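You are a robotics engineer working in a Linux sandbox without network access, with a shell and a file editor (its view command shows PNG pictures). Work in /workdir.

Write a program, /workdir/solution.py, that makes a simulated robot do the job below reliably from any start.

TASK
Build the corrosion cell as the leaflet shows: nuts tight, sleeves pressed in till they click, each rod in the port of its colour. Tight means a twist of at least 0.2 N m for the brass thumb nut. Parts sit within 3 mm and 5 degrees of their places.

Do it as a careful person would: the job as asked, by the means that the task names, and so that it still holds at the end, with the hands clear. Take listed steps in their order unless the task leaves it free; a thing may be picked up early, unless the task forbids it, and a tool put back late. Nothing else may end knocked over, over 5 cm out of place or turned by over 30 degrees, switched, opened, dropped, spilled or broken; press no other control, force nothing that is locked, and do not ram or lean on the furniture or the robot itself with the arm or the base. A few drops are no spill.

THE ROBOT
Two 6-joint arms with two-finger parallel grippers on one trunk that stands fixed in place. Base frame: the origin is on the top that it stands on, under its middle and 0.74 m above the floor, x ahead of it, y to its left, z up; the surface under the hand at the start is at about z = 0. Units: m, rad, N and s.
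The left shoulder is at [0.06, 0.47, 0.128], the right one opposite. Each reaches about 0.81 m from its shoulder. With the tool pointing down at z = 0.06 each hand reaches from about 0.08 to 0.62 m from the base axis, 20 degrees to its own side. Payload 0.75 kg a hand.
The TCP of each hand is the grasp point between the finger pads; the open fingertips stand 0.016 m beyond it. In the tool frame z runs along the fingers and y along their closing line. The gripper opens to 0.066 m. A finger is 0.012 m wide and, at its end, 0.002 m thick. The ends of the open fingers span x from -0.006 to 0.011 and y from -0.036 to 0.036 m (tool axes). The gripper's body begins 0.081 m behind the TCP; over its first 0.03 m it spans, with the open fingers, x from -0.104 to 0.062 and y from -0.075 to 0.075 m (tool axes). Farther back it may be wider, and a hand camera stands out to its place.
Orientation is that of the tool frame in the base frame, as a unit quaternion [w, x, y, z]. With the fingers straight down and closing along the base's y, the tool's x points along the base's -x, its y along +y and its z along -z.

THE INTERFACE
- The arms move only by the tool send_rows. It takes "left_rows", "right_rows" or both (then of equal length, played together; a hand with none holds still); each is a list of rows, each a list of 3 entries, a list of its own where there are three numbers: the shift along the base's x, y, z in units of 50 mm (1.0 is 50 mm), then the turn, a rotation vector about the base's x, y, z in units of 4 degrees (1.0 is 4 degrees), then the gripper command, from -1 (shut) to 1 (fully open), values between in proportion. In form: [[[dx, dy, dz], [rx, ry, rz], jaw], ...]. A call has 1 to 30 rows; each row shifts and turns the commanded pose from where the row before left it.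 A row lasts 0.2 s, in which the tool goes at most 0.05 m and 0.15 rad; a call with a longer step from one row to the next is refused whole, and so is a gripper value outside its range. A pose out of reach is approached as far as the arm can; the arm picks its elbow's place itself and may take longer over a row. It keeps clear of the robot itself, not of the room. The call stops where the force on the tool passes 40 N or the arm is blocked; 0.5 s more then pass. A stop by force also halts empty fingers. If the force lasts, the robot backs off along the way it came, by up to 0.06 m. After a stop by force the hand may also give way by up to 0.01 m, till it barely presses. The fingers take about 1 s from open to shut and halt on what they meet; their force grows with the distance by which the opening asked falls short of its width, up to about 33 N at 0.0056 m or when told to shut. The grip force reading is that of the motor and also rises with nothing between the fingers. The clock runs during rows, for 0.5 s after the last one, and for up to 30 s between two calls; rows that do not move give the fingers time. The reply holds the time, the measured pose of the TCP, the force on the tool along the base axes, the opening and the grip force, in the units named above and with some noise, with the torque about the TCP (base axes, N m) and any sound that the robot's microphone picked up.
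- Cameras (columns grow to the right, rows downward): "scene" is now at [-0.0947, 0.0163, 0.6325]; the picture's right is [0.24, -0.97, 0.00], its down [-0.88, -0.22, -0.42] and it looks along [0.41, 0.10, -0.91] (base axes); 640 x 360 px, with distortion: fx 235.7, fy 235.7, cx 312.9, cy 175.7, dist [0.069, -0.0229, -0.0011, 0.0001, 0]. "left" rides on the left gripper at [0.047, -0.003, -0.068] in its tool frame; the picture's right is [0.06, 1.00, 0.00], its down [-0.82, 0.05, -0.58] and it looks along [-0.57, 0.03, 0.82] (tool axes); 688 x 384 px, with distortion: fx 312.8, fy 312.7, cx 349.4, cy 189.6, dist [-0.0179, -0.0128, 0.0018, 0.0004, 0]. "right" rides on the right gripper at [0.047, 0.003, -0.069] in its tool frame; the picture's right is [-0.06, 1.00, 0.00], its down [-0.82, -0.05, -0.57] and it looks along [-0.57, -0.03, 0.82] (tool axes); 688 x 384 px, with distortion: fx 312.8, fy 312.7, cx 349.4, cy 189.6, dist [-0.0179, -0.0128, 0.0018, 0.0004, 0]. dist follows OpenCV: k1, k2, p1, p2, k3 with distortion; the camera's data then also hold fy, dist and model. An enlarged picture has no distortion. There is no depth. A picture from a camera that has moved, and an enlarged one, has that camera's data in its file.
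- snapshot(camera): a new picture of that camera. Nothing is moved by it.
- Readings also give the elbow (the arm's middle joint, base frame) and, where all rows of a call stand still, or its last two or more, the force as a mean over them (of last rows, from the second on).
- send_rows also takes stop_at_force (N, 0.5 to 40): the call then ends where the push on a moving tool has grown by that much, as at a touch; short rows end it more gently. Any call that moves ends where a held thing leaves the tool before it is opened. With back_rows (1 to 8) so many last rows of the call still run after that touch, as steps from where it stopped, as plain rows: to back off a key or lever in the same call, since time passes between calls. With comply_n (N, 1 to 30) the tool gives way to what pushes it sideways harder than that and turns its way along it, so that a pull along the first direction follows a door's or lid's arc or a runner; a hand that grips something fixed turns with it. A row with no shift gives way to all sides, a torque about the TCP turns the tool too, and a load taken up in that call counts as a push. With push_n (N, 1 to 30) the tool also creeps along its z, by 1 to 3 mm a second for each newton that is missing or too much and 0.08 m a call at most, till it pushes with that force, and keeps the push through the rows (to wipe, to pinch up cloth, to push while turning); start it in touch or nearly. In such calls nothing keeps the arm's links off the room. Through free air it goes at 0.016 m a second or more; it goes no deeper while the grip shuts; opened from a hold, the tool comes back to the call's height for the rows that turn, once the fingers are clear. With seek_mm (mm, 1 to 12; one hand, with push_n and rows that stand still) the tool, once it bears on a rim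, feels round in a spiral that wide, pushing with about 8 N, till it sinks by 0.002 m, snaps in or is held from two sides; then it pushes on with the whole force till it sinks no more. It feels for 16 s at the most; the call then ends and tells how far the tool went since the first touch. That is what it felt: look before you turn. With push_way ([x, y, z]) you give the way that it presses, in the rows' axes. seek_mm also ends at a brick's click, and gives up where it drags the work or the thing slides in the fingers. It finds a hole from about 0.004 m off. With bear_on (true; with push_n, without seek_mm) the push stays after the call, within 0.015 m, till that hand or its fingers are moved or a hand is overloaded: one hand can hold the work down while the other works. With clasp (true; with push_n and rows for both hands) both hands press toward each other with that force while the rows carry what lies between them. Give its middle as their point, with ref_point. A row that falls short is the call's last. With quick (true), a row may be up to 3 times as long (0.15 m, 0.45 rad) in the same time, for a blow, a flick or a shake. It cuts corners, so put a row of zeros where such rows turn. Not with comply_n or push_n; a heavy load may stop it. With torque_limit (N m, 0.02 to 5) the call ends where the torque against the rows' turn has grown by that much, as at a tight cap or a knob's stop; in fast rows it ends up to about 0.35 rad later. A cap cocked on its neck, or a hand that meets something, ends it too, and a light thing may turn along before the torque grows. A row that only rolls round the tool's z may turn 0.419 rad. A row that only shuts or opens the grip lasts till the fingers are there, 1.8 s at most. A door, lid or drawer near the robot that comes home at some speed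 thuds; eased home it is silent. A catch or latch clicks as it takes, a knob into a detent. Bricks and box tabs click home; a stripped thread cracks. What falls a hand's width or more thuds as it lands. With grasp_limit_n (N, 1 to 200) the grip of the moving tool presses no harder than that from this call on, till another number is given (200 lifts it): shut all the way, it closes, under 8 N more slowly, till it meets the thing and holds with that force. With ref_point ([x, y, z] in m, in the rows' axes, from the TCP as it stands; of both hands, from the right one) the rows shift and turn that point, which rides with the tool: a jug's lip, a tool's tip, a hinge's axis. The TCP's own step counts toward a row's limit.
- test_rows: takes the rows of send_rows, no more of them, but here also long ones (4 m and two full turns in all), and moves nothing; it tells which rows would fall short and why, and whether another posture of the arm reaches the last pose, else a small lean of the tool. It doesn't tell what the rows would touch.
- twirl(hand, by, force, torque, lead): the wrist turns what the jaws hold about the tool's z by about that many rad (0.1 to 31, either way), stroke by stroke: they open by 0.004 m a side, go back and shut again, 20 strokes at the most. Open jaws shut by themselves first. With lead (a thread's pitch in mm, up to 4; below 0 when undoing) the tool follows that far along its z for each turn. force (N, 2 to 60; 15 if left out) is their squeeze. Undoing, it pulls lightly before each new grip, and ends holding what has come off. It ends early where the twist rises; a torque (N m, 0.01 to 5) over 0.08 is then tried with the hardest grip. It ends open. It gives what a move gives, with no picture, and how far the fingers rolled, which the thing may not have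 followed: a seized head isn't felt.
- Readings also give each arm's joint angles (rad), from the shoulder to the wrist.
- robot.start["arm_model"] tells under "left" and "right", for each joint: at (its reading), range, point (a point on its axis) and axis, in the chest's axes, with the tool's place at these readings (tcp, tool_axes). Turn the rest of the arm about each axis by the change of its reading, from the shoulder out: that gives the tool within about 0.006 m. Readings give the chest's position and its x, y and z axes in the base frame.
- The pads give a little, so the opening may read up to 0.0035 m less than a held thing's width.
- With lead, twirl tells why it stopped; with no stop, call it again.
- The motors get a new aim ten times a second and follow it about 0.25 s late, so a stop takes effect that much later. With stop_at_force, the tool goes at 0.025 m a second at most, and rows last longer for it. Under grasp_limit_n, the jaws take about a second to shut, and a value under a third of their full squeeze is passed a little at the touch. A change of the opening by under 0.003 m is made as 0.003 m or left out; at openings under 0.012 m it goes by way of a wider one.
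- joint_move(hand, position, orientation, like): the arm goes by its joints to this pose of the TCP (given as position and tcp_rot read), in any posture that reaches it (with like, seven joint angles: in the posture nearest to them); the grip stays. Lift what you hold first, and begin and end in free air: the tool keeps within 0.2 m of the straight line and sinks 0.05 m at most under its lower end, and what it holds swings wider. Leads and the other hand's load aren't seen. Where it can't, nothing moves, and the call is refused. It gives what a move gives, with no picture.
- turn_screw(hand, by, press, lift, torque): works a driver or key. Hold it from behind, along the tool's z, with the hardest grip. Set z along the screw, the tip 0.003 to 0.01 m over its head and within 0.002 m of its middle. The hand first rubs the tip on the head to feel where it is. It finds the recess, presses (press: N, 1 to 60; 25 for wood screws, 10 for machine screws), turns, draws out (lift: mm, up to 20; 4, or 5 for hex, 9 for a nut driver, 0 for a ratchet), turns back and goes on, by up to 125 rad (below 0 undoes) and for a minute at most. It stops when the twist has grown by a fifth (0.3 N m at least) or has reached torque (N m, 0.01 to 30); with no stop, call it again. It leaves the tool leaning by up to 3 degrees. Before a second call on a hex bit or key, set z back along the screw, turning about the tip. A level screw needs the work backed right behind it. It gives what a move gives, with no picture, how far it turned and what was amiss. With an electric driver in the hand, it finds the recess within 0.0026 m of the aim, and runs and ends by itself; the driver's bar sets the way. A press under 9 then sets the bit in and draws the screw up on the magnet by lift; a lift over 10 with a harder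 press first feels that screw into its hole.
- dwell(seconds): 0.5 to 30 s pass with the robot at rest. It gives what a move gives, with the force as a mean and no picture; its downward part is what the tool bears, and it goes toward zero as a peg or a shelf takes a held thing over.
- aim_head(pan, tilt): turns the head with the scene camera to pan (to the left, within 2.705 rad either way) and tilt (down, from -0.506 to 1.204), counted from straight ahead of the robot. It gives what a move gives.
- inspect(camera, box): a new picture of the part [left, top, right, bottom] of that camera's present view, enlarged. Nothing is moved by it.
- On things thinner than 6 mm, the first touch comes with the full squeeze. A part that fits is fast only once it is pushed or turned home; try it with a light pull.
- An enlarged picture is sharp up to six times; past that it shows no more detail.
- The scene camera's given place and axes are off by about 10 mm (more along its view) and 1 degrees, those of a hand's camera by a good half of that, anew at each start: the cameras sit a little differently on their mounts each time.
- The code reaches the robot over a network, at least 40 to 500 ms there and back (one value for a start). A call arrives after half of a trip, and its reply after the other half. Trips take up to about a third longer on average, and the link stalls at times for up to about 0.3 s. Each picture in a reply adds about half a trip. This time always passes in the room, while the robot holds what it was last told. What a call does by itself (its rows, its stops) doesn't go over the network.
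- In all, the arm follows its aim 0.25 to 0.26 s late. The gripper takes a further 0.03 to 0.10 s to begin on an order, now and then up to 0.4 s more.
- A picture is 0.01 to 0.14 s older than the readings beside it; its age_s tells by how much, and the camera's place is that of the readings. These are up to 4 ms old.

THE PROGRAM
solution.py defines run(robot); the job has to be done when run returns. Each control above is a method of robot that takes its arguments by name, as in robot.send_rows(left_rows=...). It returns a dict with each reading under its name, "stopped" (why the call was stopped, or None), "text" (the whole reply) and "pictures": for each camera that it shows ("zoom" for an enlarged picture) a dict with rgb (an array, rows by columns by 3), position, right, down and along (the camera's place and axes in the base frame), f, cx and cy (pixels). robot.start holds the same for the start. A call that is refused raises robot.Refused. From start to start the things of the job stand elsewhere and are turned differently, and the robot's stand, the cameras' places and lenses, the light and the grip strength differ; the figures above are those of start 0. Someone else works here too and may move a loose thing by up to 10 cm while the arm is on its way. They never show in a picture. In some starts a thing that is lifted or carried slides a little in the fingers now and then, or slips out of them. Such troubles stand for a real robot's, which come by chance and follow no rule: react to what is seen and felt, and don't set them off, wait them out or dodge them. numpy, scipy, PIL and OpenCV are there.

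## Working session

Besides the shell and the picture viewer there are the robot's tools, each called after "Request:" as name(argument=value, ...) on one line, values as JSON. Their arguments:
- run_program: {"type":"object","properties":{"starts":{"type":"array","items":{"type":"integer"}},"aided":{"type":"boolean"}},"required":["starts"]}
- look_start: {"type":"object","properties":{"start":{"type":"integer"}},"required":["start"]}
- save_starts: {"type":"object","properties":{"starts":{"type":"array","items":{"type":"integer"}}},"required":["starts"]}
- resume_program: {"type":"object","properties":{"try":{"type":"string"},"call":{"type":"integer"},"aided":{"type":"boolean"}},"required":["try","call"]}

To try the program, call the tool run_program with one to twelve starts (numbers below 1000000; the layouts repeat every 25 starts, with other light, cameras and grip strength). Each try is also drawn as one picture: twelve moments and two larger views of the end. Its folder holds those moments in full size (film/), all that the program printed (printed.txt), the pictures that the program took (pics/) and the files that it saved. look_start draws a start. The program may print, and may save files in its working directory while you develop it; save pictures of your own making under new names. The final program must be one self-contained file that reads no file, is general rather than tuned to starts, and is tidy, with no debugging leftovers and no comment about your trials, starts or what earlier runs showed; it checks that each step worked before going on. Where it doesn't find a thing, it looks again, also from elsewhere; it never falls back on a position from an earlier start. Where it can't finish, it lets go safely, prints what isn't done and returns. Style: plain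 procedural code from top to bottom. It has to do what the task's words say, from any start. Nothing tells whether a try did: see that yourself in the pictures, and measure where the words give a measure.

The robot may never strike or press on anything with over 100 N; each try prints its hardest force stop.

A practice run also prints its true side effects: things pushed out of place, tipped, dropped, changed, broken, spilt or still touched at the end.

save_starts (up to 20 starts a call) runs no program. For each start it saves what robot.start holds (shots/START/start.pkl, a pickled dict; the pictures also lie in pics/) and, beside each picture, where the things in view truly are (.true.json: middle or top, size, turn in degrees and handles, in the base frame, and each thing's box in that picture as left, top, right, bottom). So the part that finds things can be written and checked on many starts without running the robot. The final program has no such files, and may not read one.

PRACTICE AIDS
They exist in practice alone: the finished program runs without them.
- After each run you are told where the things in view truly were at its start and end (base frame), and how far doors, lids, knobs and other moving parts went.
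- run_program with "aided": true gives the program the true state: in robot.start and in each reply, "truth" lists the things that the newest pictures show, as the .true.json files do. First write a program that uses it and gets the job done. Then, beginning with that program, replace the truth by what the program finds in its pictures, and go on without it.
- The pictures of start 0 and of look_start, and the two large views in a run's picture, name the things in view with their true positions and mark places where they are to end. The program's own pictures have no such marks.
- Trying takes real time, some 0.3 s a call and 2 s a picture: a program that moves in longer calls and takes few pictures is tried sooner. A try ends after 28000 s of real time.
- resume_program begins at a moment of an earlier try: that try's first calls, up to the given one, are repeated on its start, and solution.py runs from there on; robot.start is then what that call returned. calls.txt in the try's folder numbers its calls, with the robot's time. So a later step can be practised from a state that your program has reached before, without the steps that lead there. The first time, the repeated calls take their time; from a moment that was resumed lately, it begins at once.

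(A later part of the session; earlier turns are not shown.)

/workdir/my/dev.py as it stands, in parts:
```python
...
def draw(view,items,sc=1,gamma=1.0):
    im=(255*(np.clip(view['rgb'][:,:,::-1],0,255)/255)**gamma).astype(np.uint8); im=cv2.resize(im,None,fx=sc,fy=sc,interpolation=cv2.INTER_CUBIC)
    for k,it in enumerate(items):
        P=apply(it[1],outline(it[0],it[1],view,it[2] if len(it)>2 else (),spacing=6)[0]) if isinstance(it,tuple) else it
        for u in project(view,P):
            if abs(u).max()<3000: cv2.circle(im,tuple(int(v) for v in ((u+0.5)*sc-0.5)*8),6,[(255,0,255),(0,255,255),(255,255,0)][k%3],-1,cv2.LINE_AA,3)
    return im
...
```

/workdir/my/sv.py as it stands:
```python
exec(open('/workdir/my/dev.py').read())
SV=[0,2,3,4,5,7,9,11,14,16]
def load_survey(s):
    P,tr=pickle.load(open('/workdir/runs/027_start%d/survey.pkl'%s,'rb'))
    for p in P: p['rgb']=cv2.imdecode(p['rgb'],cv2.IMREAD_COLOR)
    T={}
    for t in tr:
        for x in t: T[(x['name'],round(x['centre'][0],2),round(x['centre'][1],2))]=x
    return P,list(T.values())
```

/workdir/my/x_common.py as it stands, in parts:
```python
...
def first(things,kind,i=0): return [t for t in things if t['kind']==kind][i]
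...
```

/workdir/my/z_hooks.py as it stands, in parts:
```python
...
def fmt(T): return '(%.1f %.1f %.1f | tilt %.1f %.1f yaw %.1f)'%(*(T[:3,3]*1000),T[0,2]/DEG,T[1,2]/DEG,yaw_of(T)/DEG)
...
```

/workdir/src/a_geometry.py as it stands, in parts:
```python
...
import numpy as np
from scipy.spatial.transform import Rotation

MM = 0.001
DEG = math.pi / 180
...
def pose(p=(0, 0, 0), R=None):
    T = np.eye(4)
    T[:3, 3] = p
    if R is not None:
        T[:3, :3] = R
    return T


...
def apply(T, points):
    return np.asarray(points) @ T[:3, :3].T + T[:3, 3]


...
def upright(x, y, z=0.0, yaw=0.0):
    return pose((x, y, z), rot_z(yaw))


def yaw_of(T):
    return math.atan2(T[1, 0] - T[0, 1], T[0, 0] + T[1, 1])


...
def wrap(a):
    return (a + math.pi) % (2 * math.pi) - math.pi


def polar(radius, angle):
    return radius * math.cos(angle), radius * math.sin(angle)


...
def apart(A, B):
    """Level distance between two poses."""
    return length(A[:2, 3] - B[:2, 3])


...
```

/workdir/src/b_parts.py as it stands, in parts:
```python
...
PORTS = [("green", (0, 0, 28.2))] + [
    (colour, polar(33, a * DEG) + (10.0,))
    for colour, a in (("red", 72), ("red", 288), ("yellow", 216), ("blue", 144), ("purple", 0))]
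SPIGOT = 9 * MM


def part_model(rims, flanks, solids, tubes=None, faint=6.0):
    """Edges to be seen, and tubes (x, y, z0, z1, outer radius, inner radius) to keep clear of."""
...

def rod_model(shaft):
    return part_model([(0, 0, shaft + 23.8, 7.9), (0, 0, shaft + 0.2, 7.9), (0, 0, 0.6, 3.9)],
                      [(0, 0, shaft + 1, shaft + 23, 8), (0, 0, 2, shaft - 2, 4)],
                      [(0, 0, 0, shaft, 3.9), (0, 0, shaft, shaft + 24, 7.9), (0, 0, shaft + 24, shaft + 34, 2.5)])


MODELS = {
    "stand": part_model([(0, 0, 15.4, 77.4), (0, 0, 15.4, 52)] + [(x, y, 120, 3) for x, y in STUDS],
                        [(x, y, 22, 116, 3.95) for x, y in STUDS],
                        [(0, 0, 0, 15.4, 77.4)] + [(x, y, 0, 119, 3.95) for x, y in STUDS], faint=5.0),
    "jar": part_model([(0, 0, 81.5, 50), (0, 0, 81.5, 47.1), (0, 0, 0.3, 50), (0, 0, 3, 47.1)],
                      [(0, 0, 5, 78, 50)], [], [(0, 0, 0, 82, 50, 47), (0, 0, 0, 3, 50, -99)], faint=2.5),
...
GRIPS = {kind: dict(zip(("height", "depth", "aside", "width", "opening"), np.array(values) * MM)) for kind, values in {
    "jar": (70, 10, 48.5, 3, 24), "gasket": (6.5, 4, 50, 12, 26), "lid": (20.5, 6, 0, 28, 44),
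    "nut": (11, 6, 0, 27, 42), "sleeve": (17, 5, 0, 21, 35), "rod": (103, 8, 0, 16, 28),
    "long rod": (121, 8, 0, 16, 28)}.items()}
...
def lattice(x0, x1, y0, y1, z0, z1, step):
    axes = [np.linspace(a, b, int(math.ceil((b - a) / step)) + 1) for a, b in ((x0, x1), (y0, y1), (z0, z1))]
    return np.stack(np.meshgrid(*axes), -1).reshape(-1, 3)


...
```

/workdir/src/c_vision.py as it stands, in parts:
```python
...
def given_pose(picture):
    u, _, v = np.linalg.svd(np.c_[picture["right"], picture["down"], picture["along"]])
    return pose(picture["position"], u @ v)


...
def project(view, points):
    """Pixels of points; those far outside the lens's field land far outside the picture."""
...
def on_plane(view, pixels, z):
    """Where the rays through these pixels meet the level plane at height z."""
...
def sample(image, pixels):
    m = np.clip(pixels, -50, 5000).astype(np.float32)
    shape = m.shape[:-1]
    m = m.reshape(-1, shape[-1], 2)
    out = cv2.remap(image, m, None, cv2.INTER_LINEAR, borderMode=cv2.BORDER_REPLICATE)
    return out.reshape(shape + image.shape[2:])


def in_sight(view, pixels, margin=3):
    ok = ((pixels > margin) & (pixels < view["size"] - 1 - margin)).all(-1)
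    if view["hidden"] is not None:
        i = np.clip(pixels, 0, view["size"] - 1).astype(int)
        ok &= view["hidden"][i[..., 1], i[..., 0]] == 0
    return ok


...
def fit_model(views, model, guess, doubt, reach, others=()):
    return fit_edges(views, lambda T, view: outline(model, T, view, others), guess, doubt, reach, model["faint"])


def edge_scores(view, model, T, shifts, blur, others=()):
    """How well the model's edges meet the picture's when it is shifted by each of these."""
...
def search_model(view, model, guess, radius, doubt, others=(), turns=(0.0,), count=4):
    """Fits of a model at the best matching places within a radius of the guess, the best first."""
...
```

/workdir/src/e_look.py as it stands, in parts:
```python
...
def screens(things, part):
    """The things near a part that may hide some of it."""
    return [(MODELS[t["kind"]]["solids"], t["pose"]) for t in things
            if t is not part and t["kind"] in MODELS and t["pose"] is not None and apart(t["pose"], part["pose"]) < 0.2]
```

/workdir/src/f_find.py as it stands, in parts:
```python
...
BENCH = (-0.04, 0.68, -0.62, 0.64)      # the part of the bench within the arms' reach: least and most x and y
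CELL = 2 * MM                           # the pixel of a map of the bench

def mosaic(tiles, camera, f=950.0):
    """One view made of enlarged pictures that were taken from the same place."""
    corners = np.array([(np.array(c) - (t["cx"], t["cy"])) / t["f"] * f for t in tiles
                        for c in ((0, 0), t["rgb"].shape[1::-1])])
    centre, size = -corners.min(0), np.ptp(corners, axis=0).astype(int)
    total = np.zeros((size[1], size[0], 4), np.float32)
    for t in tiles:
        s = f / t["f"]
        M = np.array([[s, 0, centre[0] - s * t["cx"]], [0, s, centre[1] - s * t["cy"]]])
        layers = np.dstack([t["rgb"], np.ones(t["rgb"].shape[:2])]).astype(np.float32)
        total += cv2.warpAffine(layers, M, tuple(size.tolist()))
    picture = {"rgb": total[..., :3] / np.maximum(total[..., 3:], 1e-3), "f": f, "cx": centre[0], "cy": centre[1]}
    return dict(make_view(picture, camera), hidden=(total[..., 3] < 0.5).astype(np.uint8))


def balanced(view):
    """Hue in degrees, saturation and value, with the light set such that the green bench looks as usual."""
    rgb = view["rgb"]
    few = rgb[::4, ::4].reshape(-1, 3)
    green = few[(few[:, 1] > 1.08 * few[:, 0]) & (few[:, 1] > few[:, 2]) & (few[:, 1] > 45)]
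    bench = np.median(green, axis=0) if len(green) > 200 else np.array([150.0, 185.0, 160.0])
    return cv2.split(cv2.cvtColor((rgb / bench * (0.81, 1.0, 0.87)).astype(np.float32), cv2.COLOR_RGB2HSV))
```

```bash
cd /workdir && python3 - <<'EOF'
s=open('src/f_find.py').read()
a=s.index('def balanced')
s=s[:a]+'''def painted(view, colour):
    """Which pixels have a colour, with the light set such that the green bench looks as usual."""
    if "hsv" not in view:
        few = view["rgb"][::4, ::4].reshape(-1, 3)
        green = few[(few[:, 1] > 1.08 * few[:, 0]) & (few[:, 1] > few[:, 2]) & (few[:, 1] > 45)]
        bench = np.median(green, axis=0) if len(green) > 200 else np.array([150.0, 185.0, 160.0])
        view["hsv"] = cv2.cvtColor((view["rgb"] / bench * (0.81, 1.0, 0.87)).astype(np.float32), cv2.COLOR_RGB2HSV)
    hue, spread, s0, s1, v0, v1 = COLOURS[colour]
    h, s, v = cv2.split(view["hsv"])
    return ((abs((h - hue + 180) % 360 - 180) <= spread) & (s >= s0) & (s <= s1) & (v >= v0) & (v <= v1)).astype(np.float32)


def bench_map(view, colour, z):
    """The colour's pixels laid out on the level plane at height z, and which cells of it are in sight."""
    x, y = np.meshgrid(np.arange(*BENCH[:2], CELL), np.arange(*BENCH[2:], CELL))
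    pixels = project(view, np.dstack([x, y, np.full(x.shape, z)]))
    seen = in_sight(view, pixels).astype(np.float32)
    return sample(painted(view, colour), pixels) * seen, seen


def map_place(index, shape):
    row, column = np.unravel_index(index, shape)
    return np.array([BENCH[0] + column * CELL, BENCH[2] + row * CELL])


def mean_under(layer, kernel):
    return cv2.filter2D(layer, -1, kernel.astype(np.float32) / kernel.sum(), borderType=cv2.BORDER_CONSTANT)


def spots(view, kind, count, foot=0.0):
    """The places where a part's colour fills its shape and not the ring round it, the clearest first."""
    colour, z, hole, radius = SPOTS[kind]
    layer, seen = bench_map(view, colour, foot + z * MM)
    ticks = np.arange(-int(1.3 * radius + 10), int(1.3 * radius + 10) + 1, CELL / MM)
    r = np.hypot(*np.meshgrid(ticks, ticks))
    body, ring = (r >= hole) & (r <= radius), (r > 1.15 * radius + 4) & (r <= ticks[-1])
    score = mean_under(layer, body) / np.maximum(mean_under(seen, body), 0.6) - mean_under(layer, ring)
    places = []
    while len(places) < count and score.max() > 0.2:
        places.append(map_place(score.argmax(), score.shape))
        row, column = np.unravel_index(score.argmax(), score.shape)
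        cv2.circle(score, (int(column), int(row)), int(1.3 * radius * MM / CELL), 0, -1)
    return places


def likely_turns(view, kind, T):
    """How a keyed part may be turned: the lid by the colours of its ports, the stand by its studs."""
    turns = np.arange(120) * 3 * DEG
    poses = [T @ upright(0, 0, 0, turn) for turn in turns]
    if kind == "lid":
        ring = np.array([polar(11, a) + (0,) for a in np.arange(8) * math.pi / 4])
        scores = sum(sample(painted(view, colour), project(view, [apply(P, (port + ring) * MM) for P in poses])).sum(1)
                     for colour, port in PORTS[1:])
        return [turns[np.convolve(np.tile(scores, 3), np.hanning(7), "same")[120:240].argmax()]]
    studs = dict(MODELS[kind], rims=MODELS[kind]["rims"][2:])
    scores = np.array([edge_scores(view, studs, P, np.zeros((1, 3)), 1.5)[0] for P in poses])
    best = turns[scores.argmax()]
    return [best + a * DEG for a in (0, 110, 125, -110, -125)]


def fit_part(view, kind, guess, lean, others=()):
    """Fits a standing part near a spot, however it is turned. Returns pose, share and covariance."""
    model, keyed = MODELS[kind], kind in ("stand", "lid")
    doubt = [0.004, 0.004, 0.4 * lean, lean, lean, 0.05 if keyed else 0]
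    plain = dict(model, rims=model["rims"][:2], flanks=[]) if keyed else model
    fit = search_model(view, plain, guess, 0.006 + 0.25 * model["radius"], doubt, others)[0]
    if not keyed:
        return fit
    fits = [fit_model([view], model, fit[0] @ upright(0, 0, 0, turn), doubt, 0.004, others)
            for turn in likely_turns(view, kind, fit[0])]
    return max(fits, key=lambda fit: fit[1])


def find_parts(view, kind, count, lean, things=(), foot=0.0):
    """Fits of the parts of one kind that stand in a view, the surest first."""
    found = []
    for place in spots(view, kind, count + 3, foot):
        guess = upright(*place, foot)
        fit = fit_part(view, kind, guess, lean, screens(things, {"pose": guess}))
        note('  spot',kind,place*1e3,fmt(fit[0]),'%.2f'%fit[1])
        if fit[1] > SURE and all(apart(fit[0], other[0]) > 1.5 * MODELS[kind]["radius"] for other in found):
            found.append(fit)
        if sum(fit[1] > 0.8 for fit in found) >= count:
            break
    return sorted(found, key=lambda fit: -fit[1])[:count]


def on_bench(view, kind, T, foot=0.0):
    """The upright pose on the bench that looks the same from this camera."""
    middle = MODELS[kind]["middle"]
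    return upright(*on_plane(view, project(view, apply(T, (0, 0, middle))), foot + middle)[0, :2], foot, yaw_of(T))


def turned_kernel(yaw, test, reach):
    ticks = np.arange(-int(reach / CELL), int(reach / CELL) + 1) * CELL
    x, y = np.meshgrid(ticks, ticks)
    return test(x * math.cos(yaw) + y * math.sin(yaw), y * math.cos(yaw) - x * math.sin(yaw))


def best_placing(score_of, yaws):
    scores = [(score.max(), map_place(score.argmax(), score.shape), yaw) for yaw in yaws for score in [score_of(yaw)]]
    best, place, yaw = max(scores, key=lambda entry: entry[0])
    return upright(*place, 0, yaw), best


def find_leaflet(view):
    """The middle of the leaflet's lower edge; its x points behind the leaflet."""
    paper = bench_map(view, "white", 0.0)[0]
    bench = bench_map(view, "bench", 0.0)[0]

    def score_of(yaw):
        sheet = turned_kernel(yaw, lambda x, y: (x > 0) & (x < 0.03) & (abs(y) < 0.215), 0.26)
        border = turned_kernel(yaw, lambda x, y: (abs(x) < 0.03) & (abs(y) < 0.255), 0.26) & ~sheet
        return mean_under(paper - bench, sheet) - mean_under(paper, border)

    T, score = best_placing(score_of, np.arange(-15, 16) * 2 * DEG)
    note('  leaflet',fmt(T),score)
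    return T if score > 0.15 else None


def find_rods(view, wanted):
    """The rack's pose and the rods' colours and poses in it, from the row that their caps make."""
    colours = sorted(set(wanted))
    disc = turned_kernel(0, lambda x, y: np.hypot(x, y) < 0.009, 0.01)
    caps = [mean_under(bench_map(view, c, GRIPS[rod_kind(c)]["height"] + 0.005)[0], disc) for c in colours]
    some = np.max(caps, axis=0)
    slots = lambda x, y: np.min([np.hypot(x, y - slot) for slot in RACK_SLOTS], axis=0) < 0.004
    rack, _ = best_placing(lambda yaw: mean_under(some, turned_kernel(yaw, slots, 0.12)), np.arange(-45, 45) * 2 * DEG)
    places = apply(rack, [(0, slot, 0.006) for slot in RACK_SLOTS])
    cells = ((places[:, :2] - (BENCH[0], BENCH[2])) / CELL)[None]
    match = np.array([sample(cv2.dilate(caps[colours.index(c)], disc.astype(np.uint8)), cells)[0] for c in wanted])
    pairs = zip(*linear_sum_assignment(-match))
    note('  rack',fmt(rack),match.max(1))
    return rack, [(wanted[i], pose(places[j])) for i, j in pairs if match[i, j] > 0.3]


def hiding(view, things):
    """The view with these things blanked out."""
    hidden = np.zeros(view["size"][::-1], np.uint8) if view["hidden"] is None else view["hidden"].copy()
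    for thing in things:
        T, kind = thing["pose"], thing["kind"]
        if kind == "leaflet":
            shapes = [apply(T, [(x, y, z) for x, z in ((0, 0), (0.17, 0.27)) for y in (-0.22, 0.22)])]
        elif kind == "rack":
            shapes = [apply(T, lattice(-0.021, 0.021, -0.14, 0.14, 0, 0.043, 1))]
        else:
            shapes = [apply(T, [np.add((x, y), polar(r + MM, a)).tolist() + [z] for a in np.arange(16) * math.pi / 8
                                for z in (z0, z1)]) for x, y, z0, z1, r, _ in MODELS[kind]["tubes"]]
        for points in shapes:
            pixels = project(view, points)
            pixels = np.clip(pixels[pixels[:, 0] > -1e4], -4000, 6000)
            if len(pixels) > 2:
                cv2.fillConvexPoly(hidden, cv2.convexHull(pixels.astype(np.int32)), 1)
    return dict(view, hidden=hidden)


'''
s=s.replace('''

def mosaic''','''SURE = 0.5                              # the share of a model's edges that has to be met

# Hue and its spread in degrees, least and most saturation, least and most value.
COLOURS = {
    "bench": (139, 9, 0.14, 0.3, 0.5, 1.3), "glass": (143, 7, 0.205, 0.3, 0.55, 0.96),
    "steel": (185, 29, 0.06, 0.3, 0.4, 1.15), "white": (0, 180, 0, 0.135, 0.95, 9), "black": (0, 180, 0, 0.14, 0, 0.62),
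    "brass": (44, 14, 0.4, 1, 0.25, 9), "orange": (15, 8, 0.45, 1, 0.5, 9), "red": (3, 9, 0.5, 1, 0.35, 9),
    "yellow": (50, 9, 0.6, 1, 0.5, 9), "green": (131, 14, 0.45, 1, 0.3, 9), "blue": (216, 14, 0.4, 1, 0.3, 9),
    "purple": (268, 20, 0.28, 1, 0.3, 9)}

# How a part looks from above, in mm: its colour, at which height, between which radii.
SPOTS = {"stand": ("steel", 14, 0, 77), "jar": ("glass", 42, 0, 54), "gasket": ("orange", 8, 43, 57),
         "lid": ("white", 10, 48, 78), "nut": ("brass", 10, 5, 13), "sleeve": ("black", 14, 0, 10)}


def mosaic''')
open('src/f_find.py','w').write(s)
s=open('src/a_geometry.py').read()
s=s.replace("from scipy.spatial","from scipy.optimize import linear_sum_assignment\nfrom scipy.spatial")
open('src/a_geometry.py','w').write(s)
s=open('src/b_parts.py').read()
s=s.replace("SPIGOT = 9 * MM\n",'''SPIGOT = 9 * MM
RACK_SLOTS = (np.arange(6) - 2.5) * 46 * MM
''')
s=s.replace('''def rod_model(shaft):
    return part_model([(0, 0, shaft + 23.8, 7.9), (0, 0, shaft + 0.2, 7.9), (0, 0, 0.6, 3.9)],
                      [(0, 0, shaft + 1, shaft + 23, 8), (0, 0, 2, shaft - 2, 4)],
                      [(0, 0, 0, shaft, 3.9), (0, 0, shaft, shaft + 24, 7.9), (0, 0, shaft + 24, shaft + 34, 2.5)])
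''','''def rod_kind(colour):
    return "long rod" if colour == "green" else "rod"


def rod_model(shaft):
    return part_model([(0, 0, shaft + 23.8, 7.9), (0, 0, shaft + 0.2, 7.9), (0, 0, 3.6, 3.95)],
                      [(0, 0, shaft + 1, shaft + 23, 8), (0, 0, 5, shaft - 2, 4)],
                      [(0, 0, 3, shaft, 3.9), (0, 0, shaft, shaft + 24, 7.9), (0, 0, shaft + 24, shaft + 34, 2.5)])
''')
open('src/b_parts.py','w').write(s)
EOF
cat > my/t13.py <<'EOF'
exec(open('/workdir/my/sv.py').read())
import time
V='-v' in sys.argv
def note(*a):
    if V: print(*a)
ims=[]
for s in [int(a) for a in sys.argv[1:] if a.isdigit()] or SV:
    P,T=load_survey(s); v=mosaic(P[1:],given_pose(P[0])); t0=time.time(); painted(v,'white')
    things=[dict(kind='leaflet',pose=find_leaflet(v))]; out=[]
    for k in ('lid','stand','gasket'):
        f=find_parts(hiding(v,things),k,1,0.02); things.append(dict(kind=k,pose=on_bench(v,k,f[0][0]))); out.append('%s %.2f'%(k,f[0][1]))
        t=[t for t in T if t['name'].endswith(k)][0]
        if k!='gasket': out.append('dyaw %.1f'%(wrap(yaw_of(f[0][0])-(t['yaw']+90)*DEG)/DEG))
    rack,rods=find_rods(hiding(v,things),[c for c,_ in PORTS]); things.append(dict(kind='rack',pose=rack)); things+=[dict(kind=rod_kind(c),colour=c,pose=T_) for c,T_ in rods]
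    out.append(''.join(c[0] for c,T_ in sorted(rods,key=lambda r:-r[1][1,3])))
    for k,n in (('jar',1),('nut',3),('sleeve',6)):
        f=find_parts(hiding(v,[t for t in things if t['kind'] not in('jar','nut')]),k,n,0.02); things+=[dict(kind=k,pose=on_bench(v,k,x[0])) for x in f]; out.append('%s %s'%(k,' '.join('%.2f'%x[1] for x in f)))
    print(s,'%.1fs'%(time.time()-t0),fmt(things[0]['pose'])[:14],*out)
    w=hiding(v,things[:1]+[t for t in things if t['kind']=='rack']); im=draw(v,[(MODELS[t['kind']],t['pose']) for t in things if t['kind'] in MODELS]); im[w['hidden']>0]//=2
    ims.append(im[:760,330:1800])
sheet(ims,2,size=(800,414))
EOF
python3 my/t13.py
```

```text
0 11.7s (474.0 36.0 0. lid 1.00 dyaw 0.1 stand 0.98 dyaw -0.7 gasket 1.00 rybgrp jar 0.65 nut 0.82 0.79 0.72 sleeve 0.99 0.99 0.99 0.99 0.97 0.96
2 11.4s (470.0 -42.0 0 lid 1.00 dyaw -0.3 stand 0.95 dyaw -0.1 gasket 1.00 rybgrp jar  nut 0.88 0.87 0.80 sleeve 0.97 0.97 0.97 0.97 0.96
3 10.4s (448.0 8.0 0.0 lid 1.00 dyaw -0.3 stand 0.97 dyaw 0.0 gasket 1.00 rybgrp jar 0.63 nut 0.78 0.74 sleeve 0.99 0.97 0.97 0.96 0.95 0.94
4 9.9s (468.0 88.0 0. lid 1.00 dyaw -0.7 stand 0.96 dyaw 0.1 gasket 1.00 bgrp jar 0.63 nut 0.82 0.82 0.81 sleeve 0.99 0.99 0.96 0.96 0.95
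5 10.2s (444.0 28.0 0. lid 1.00 dyaw 0.4 stand 0.92 dyaw 0.2 gasket 1.00 bgrpy jar 0.56 nut 0.91 0.90 0.88 sleeve 0.97 0.97 0.96 0.96 0.96 0.95
7 13.2s (522.0 -14.0 0 lid 1.00 dyaw -2.3 stand 0.94 dyaw -2.0 gasket 1.00 rybgrp jar 0.62 nut 0.82 0.81 0.79 sleeve 0.97 0.96 0.96 0.96 0.95 0.93
9 11.7s (464.0 14.0 0. lid 1.00 dyaw -0.9 stand 0.94 dyaw -1.3 gasket 1.00 rybgrp jar 0.57 nut 0.86 0.75 sleeve 1.00 0.97 0.96 0.96 0.96 0.92
11 11.7s (466.0 34.0 0. lid 1.00 dyaw 0.3 stand 0.93 dyaw -0.4 gasket 1.00 rybgrp jar 0.64 nut 0.89 0.87 0.86 sleeve 0.97 0.97 0.96 0.96 0.96 0.95
14 10.5s (504.0 58.0 0. lid 1.00 dyaw 0.8 stand 0.93 dyaw 0.7 gasket 1.00 rybgrp jar  nut 0.92 0.90 0.79 sleeve 1.00 0.97 0.96 0.96 0.95 0.94
16 9.9s (552.0 -10.0 0 lid 1.00 dyaw 0.0 stand 0.93 dyaw 0.2 gasket 1.00 rybgrp jar  nut 0.76 0.70 0.60 sleeve 0.97 0.95 0.94 0.94 0.92 0.90
```

```bash
cd /workdir && ls -la src my && wc -l src/*.py
```

```text
my:
total 12356
drwxr-xr-x 3 agent agent    4096 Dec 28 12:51 .
drwxr-xr-x 9 agent agent    4096 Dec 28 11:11 ..
drwxr-xr-x 2 agent agent    4096 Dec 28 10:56 __pycache__
-rw-r--r-- 1 agent agent 4000506 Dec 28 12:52 a.png
-rw-r--r-- 1 agent agent  993549 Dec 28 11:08 b.png
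-rw-r--r-- 1 agent agent    1507 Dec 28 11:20 dev.py
-rw-r--r-- 1 agent agent    3798 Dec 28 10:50 devlib.py
-rw-r--r-- 1 agent agent    1688 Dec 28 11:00 fing0.py
-rw-r--r-- 1 agent agent    1959 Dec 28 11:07 fing1.py
-rw-r--r-- 1 agent agent    1873 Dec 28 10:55 kin.py
-rw-r--r-- 1 agent agent    4394 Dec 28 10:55 lidba.py
-rw-r--r-- 1 agent agent    1513 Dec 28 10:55 lidposes.pkl
-rw-r--r-- 1 agent agent 2213641 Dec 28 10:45 m0.png
-rw-r--r-- 1 agent agent 2265412 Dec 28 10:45 m12.png
-rw-r--r-- 1 agent agent  777449 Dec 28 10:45 m18.png
-rw-r--r-- 1 agent agent 2181115 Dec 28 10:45 m6.png
-rw-r--r-- 1 agent agent    3099 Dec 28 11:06 meas1.py
-rw-r--r-- 1 agent agent     929 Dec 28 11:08 meas2.py
-rw-r--r-- 1 agent agent    1390 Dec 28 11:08 meas3.py
-rw-r--r-- 1 agent agent     483 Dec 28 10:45 mont.py
-rw-r--r-- 1 agent agent     580 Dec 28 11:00 show.py
-rw-r--r-- 1 agent agent     368 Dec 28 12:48 sv.py
-rw-r--r-- 1 agent agent     728 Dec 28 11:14 t1.py
-rw-r--r-- 1 agent agent     488 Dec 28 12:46 t10.py
-rw-r--r-- 1 agent agent     638 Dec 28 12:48 t11.py
-rw-r--r-- 1 agent agent    2038 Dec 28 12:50 t12.py
-rw-r--r-- 1 agent agent    1477 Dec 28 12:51 t13.py
-rw-r--r-- 1 agent agent    2060 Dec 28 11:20 t2.py
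-rw-r--r-- 1 agent agent     909 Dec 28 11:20 t3.py
-rw-r--r-- 1 agent agent    3119 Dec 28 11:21 t4.py
-rw-r--r-- 1 agent agent     491 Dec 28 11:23 t5.py
-rw-r--r-- 1 agent agent     506 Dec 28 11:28 t6.py
-rw-r--r-- 1 agent agent     586 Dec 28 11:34 t7.py
-rw-r--r-- 1 agent agent    1017 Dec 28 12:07 t8.py
-rw-r--r-- 1 agent agent     894 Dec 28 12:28 t9.py
-rw-r--r-- 1 agent agent     484 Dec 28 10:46 tile.py
-rw-r--r-- 1 agent agent    1281 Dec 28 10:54 vis0.py
-rw-r--r-- 1 agent agent    1053 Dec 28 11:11 x1.py
-rw-r--r-- 1 agent agent    1449 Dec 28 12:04 x10.py
-rw-r--r-- 1 agent agent    1896 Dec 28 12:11 x11.py
-rw-r--r-- 1 agent agent    1384 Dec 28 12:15 x12.py
-rw-r--r-- 1 agent agent    1352 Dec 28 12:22 x13.py
-rw-r--r-- 1 agent agent    1353 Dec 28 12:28 x14.py
-rw-r--r-- 1 agent agent    1280 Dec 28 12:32 x15.py
-rw-r--r-- 1 agent agent    1484 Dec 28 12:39 x16.py
-rw-r--r-- 1 agent agent     833 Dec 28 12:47 x17.py
-rw-r--r-- 1 agent agent    1588 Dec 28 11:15 x2.py
-rw-r--r-- 1 agent agent    1351 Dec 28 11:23 x3.py
-rw-r--r-- 1 agent agent     620 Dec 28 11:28 x4.py
-rw-r--r-- 1 agent agent    1104 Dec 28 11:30 x5.py
-rw-r--r-- 1 agent agent    1352 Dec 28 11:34 x6.py
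-rw-r--r-- 1 agent agent    1201 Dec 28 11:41 x7.py
-rw-r--r-- 1 agent agent     890 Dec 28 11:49 x8.py
-rw-r--r-- 1 agent agent     909 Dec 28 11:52 x9.py
-rw-r--r-- 1 agent agent    2886 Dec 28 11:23 x_common.py
-rw-r--r-- 1 agent agent    3118 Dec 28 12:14 z_hooks.py

src:
total 76
drwxr-xr-x 2 agent agent  4096 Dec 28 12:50 .
drwxr-xr-x 9 agent agent  4096 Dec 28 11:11 ..
-rw-r--r-- 1 agent agent  3967 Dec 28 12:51 a_geometry.py
-rw-r--r-- 1 agent agent  7823 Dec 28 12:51 b_parts.py
-rw-r--r-- 1 agent agent 10614 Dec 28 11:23 c_vision.py
-rw-r--r-- 1 agent agent 10099 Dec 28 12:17 d_motion.py
-rw-r--r-- 1 agent agent  7018 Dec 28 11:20 e_look.py
-rw-r--r-- 1 agent agent 10088 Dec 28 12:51 f_find.py
-rw-r--r-- 1 agent agent  9078 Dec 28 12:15 g_handle.py
  148 src/a_geometry.py
  151 src/b_parts.py
  198 src/c_vision.py
  245 src/d_motion.py
  141 src/e_look.py
  190 src/f_find.py
  196 src/g_handle.py
 1269 total
```

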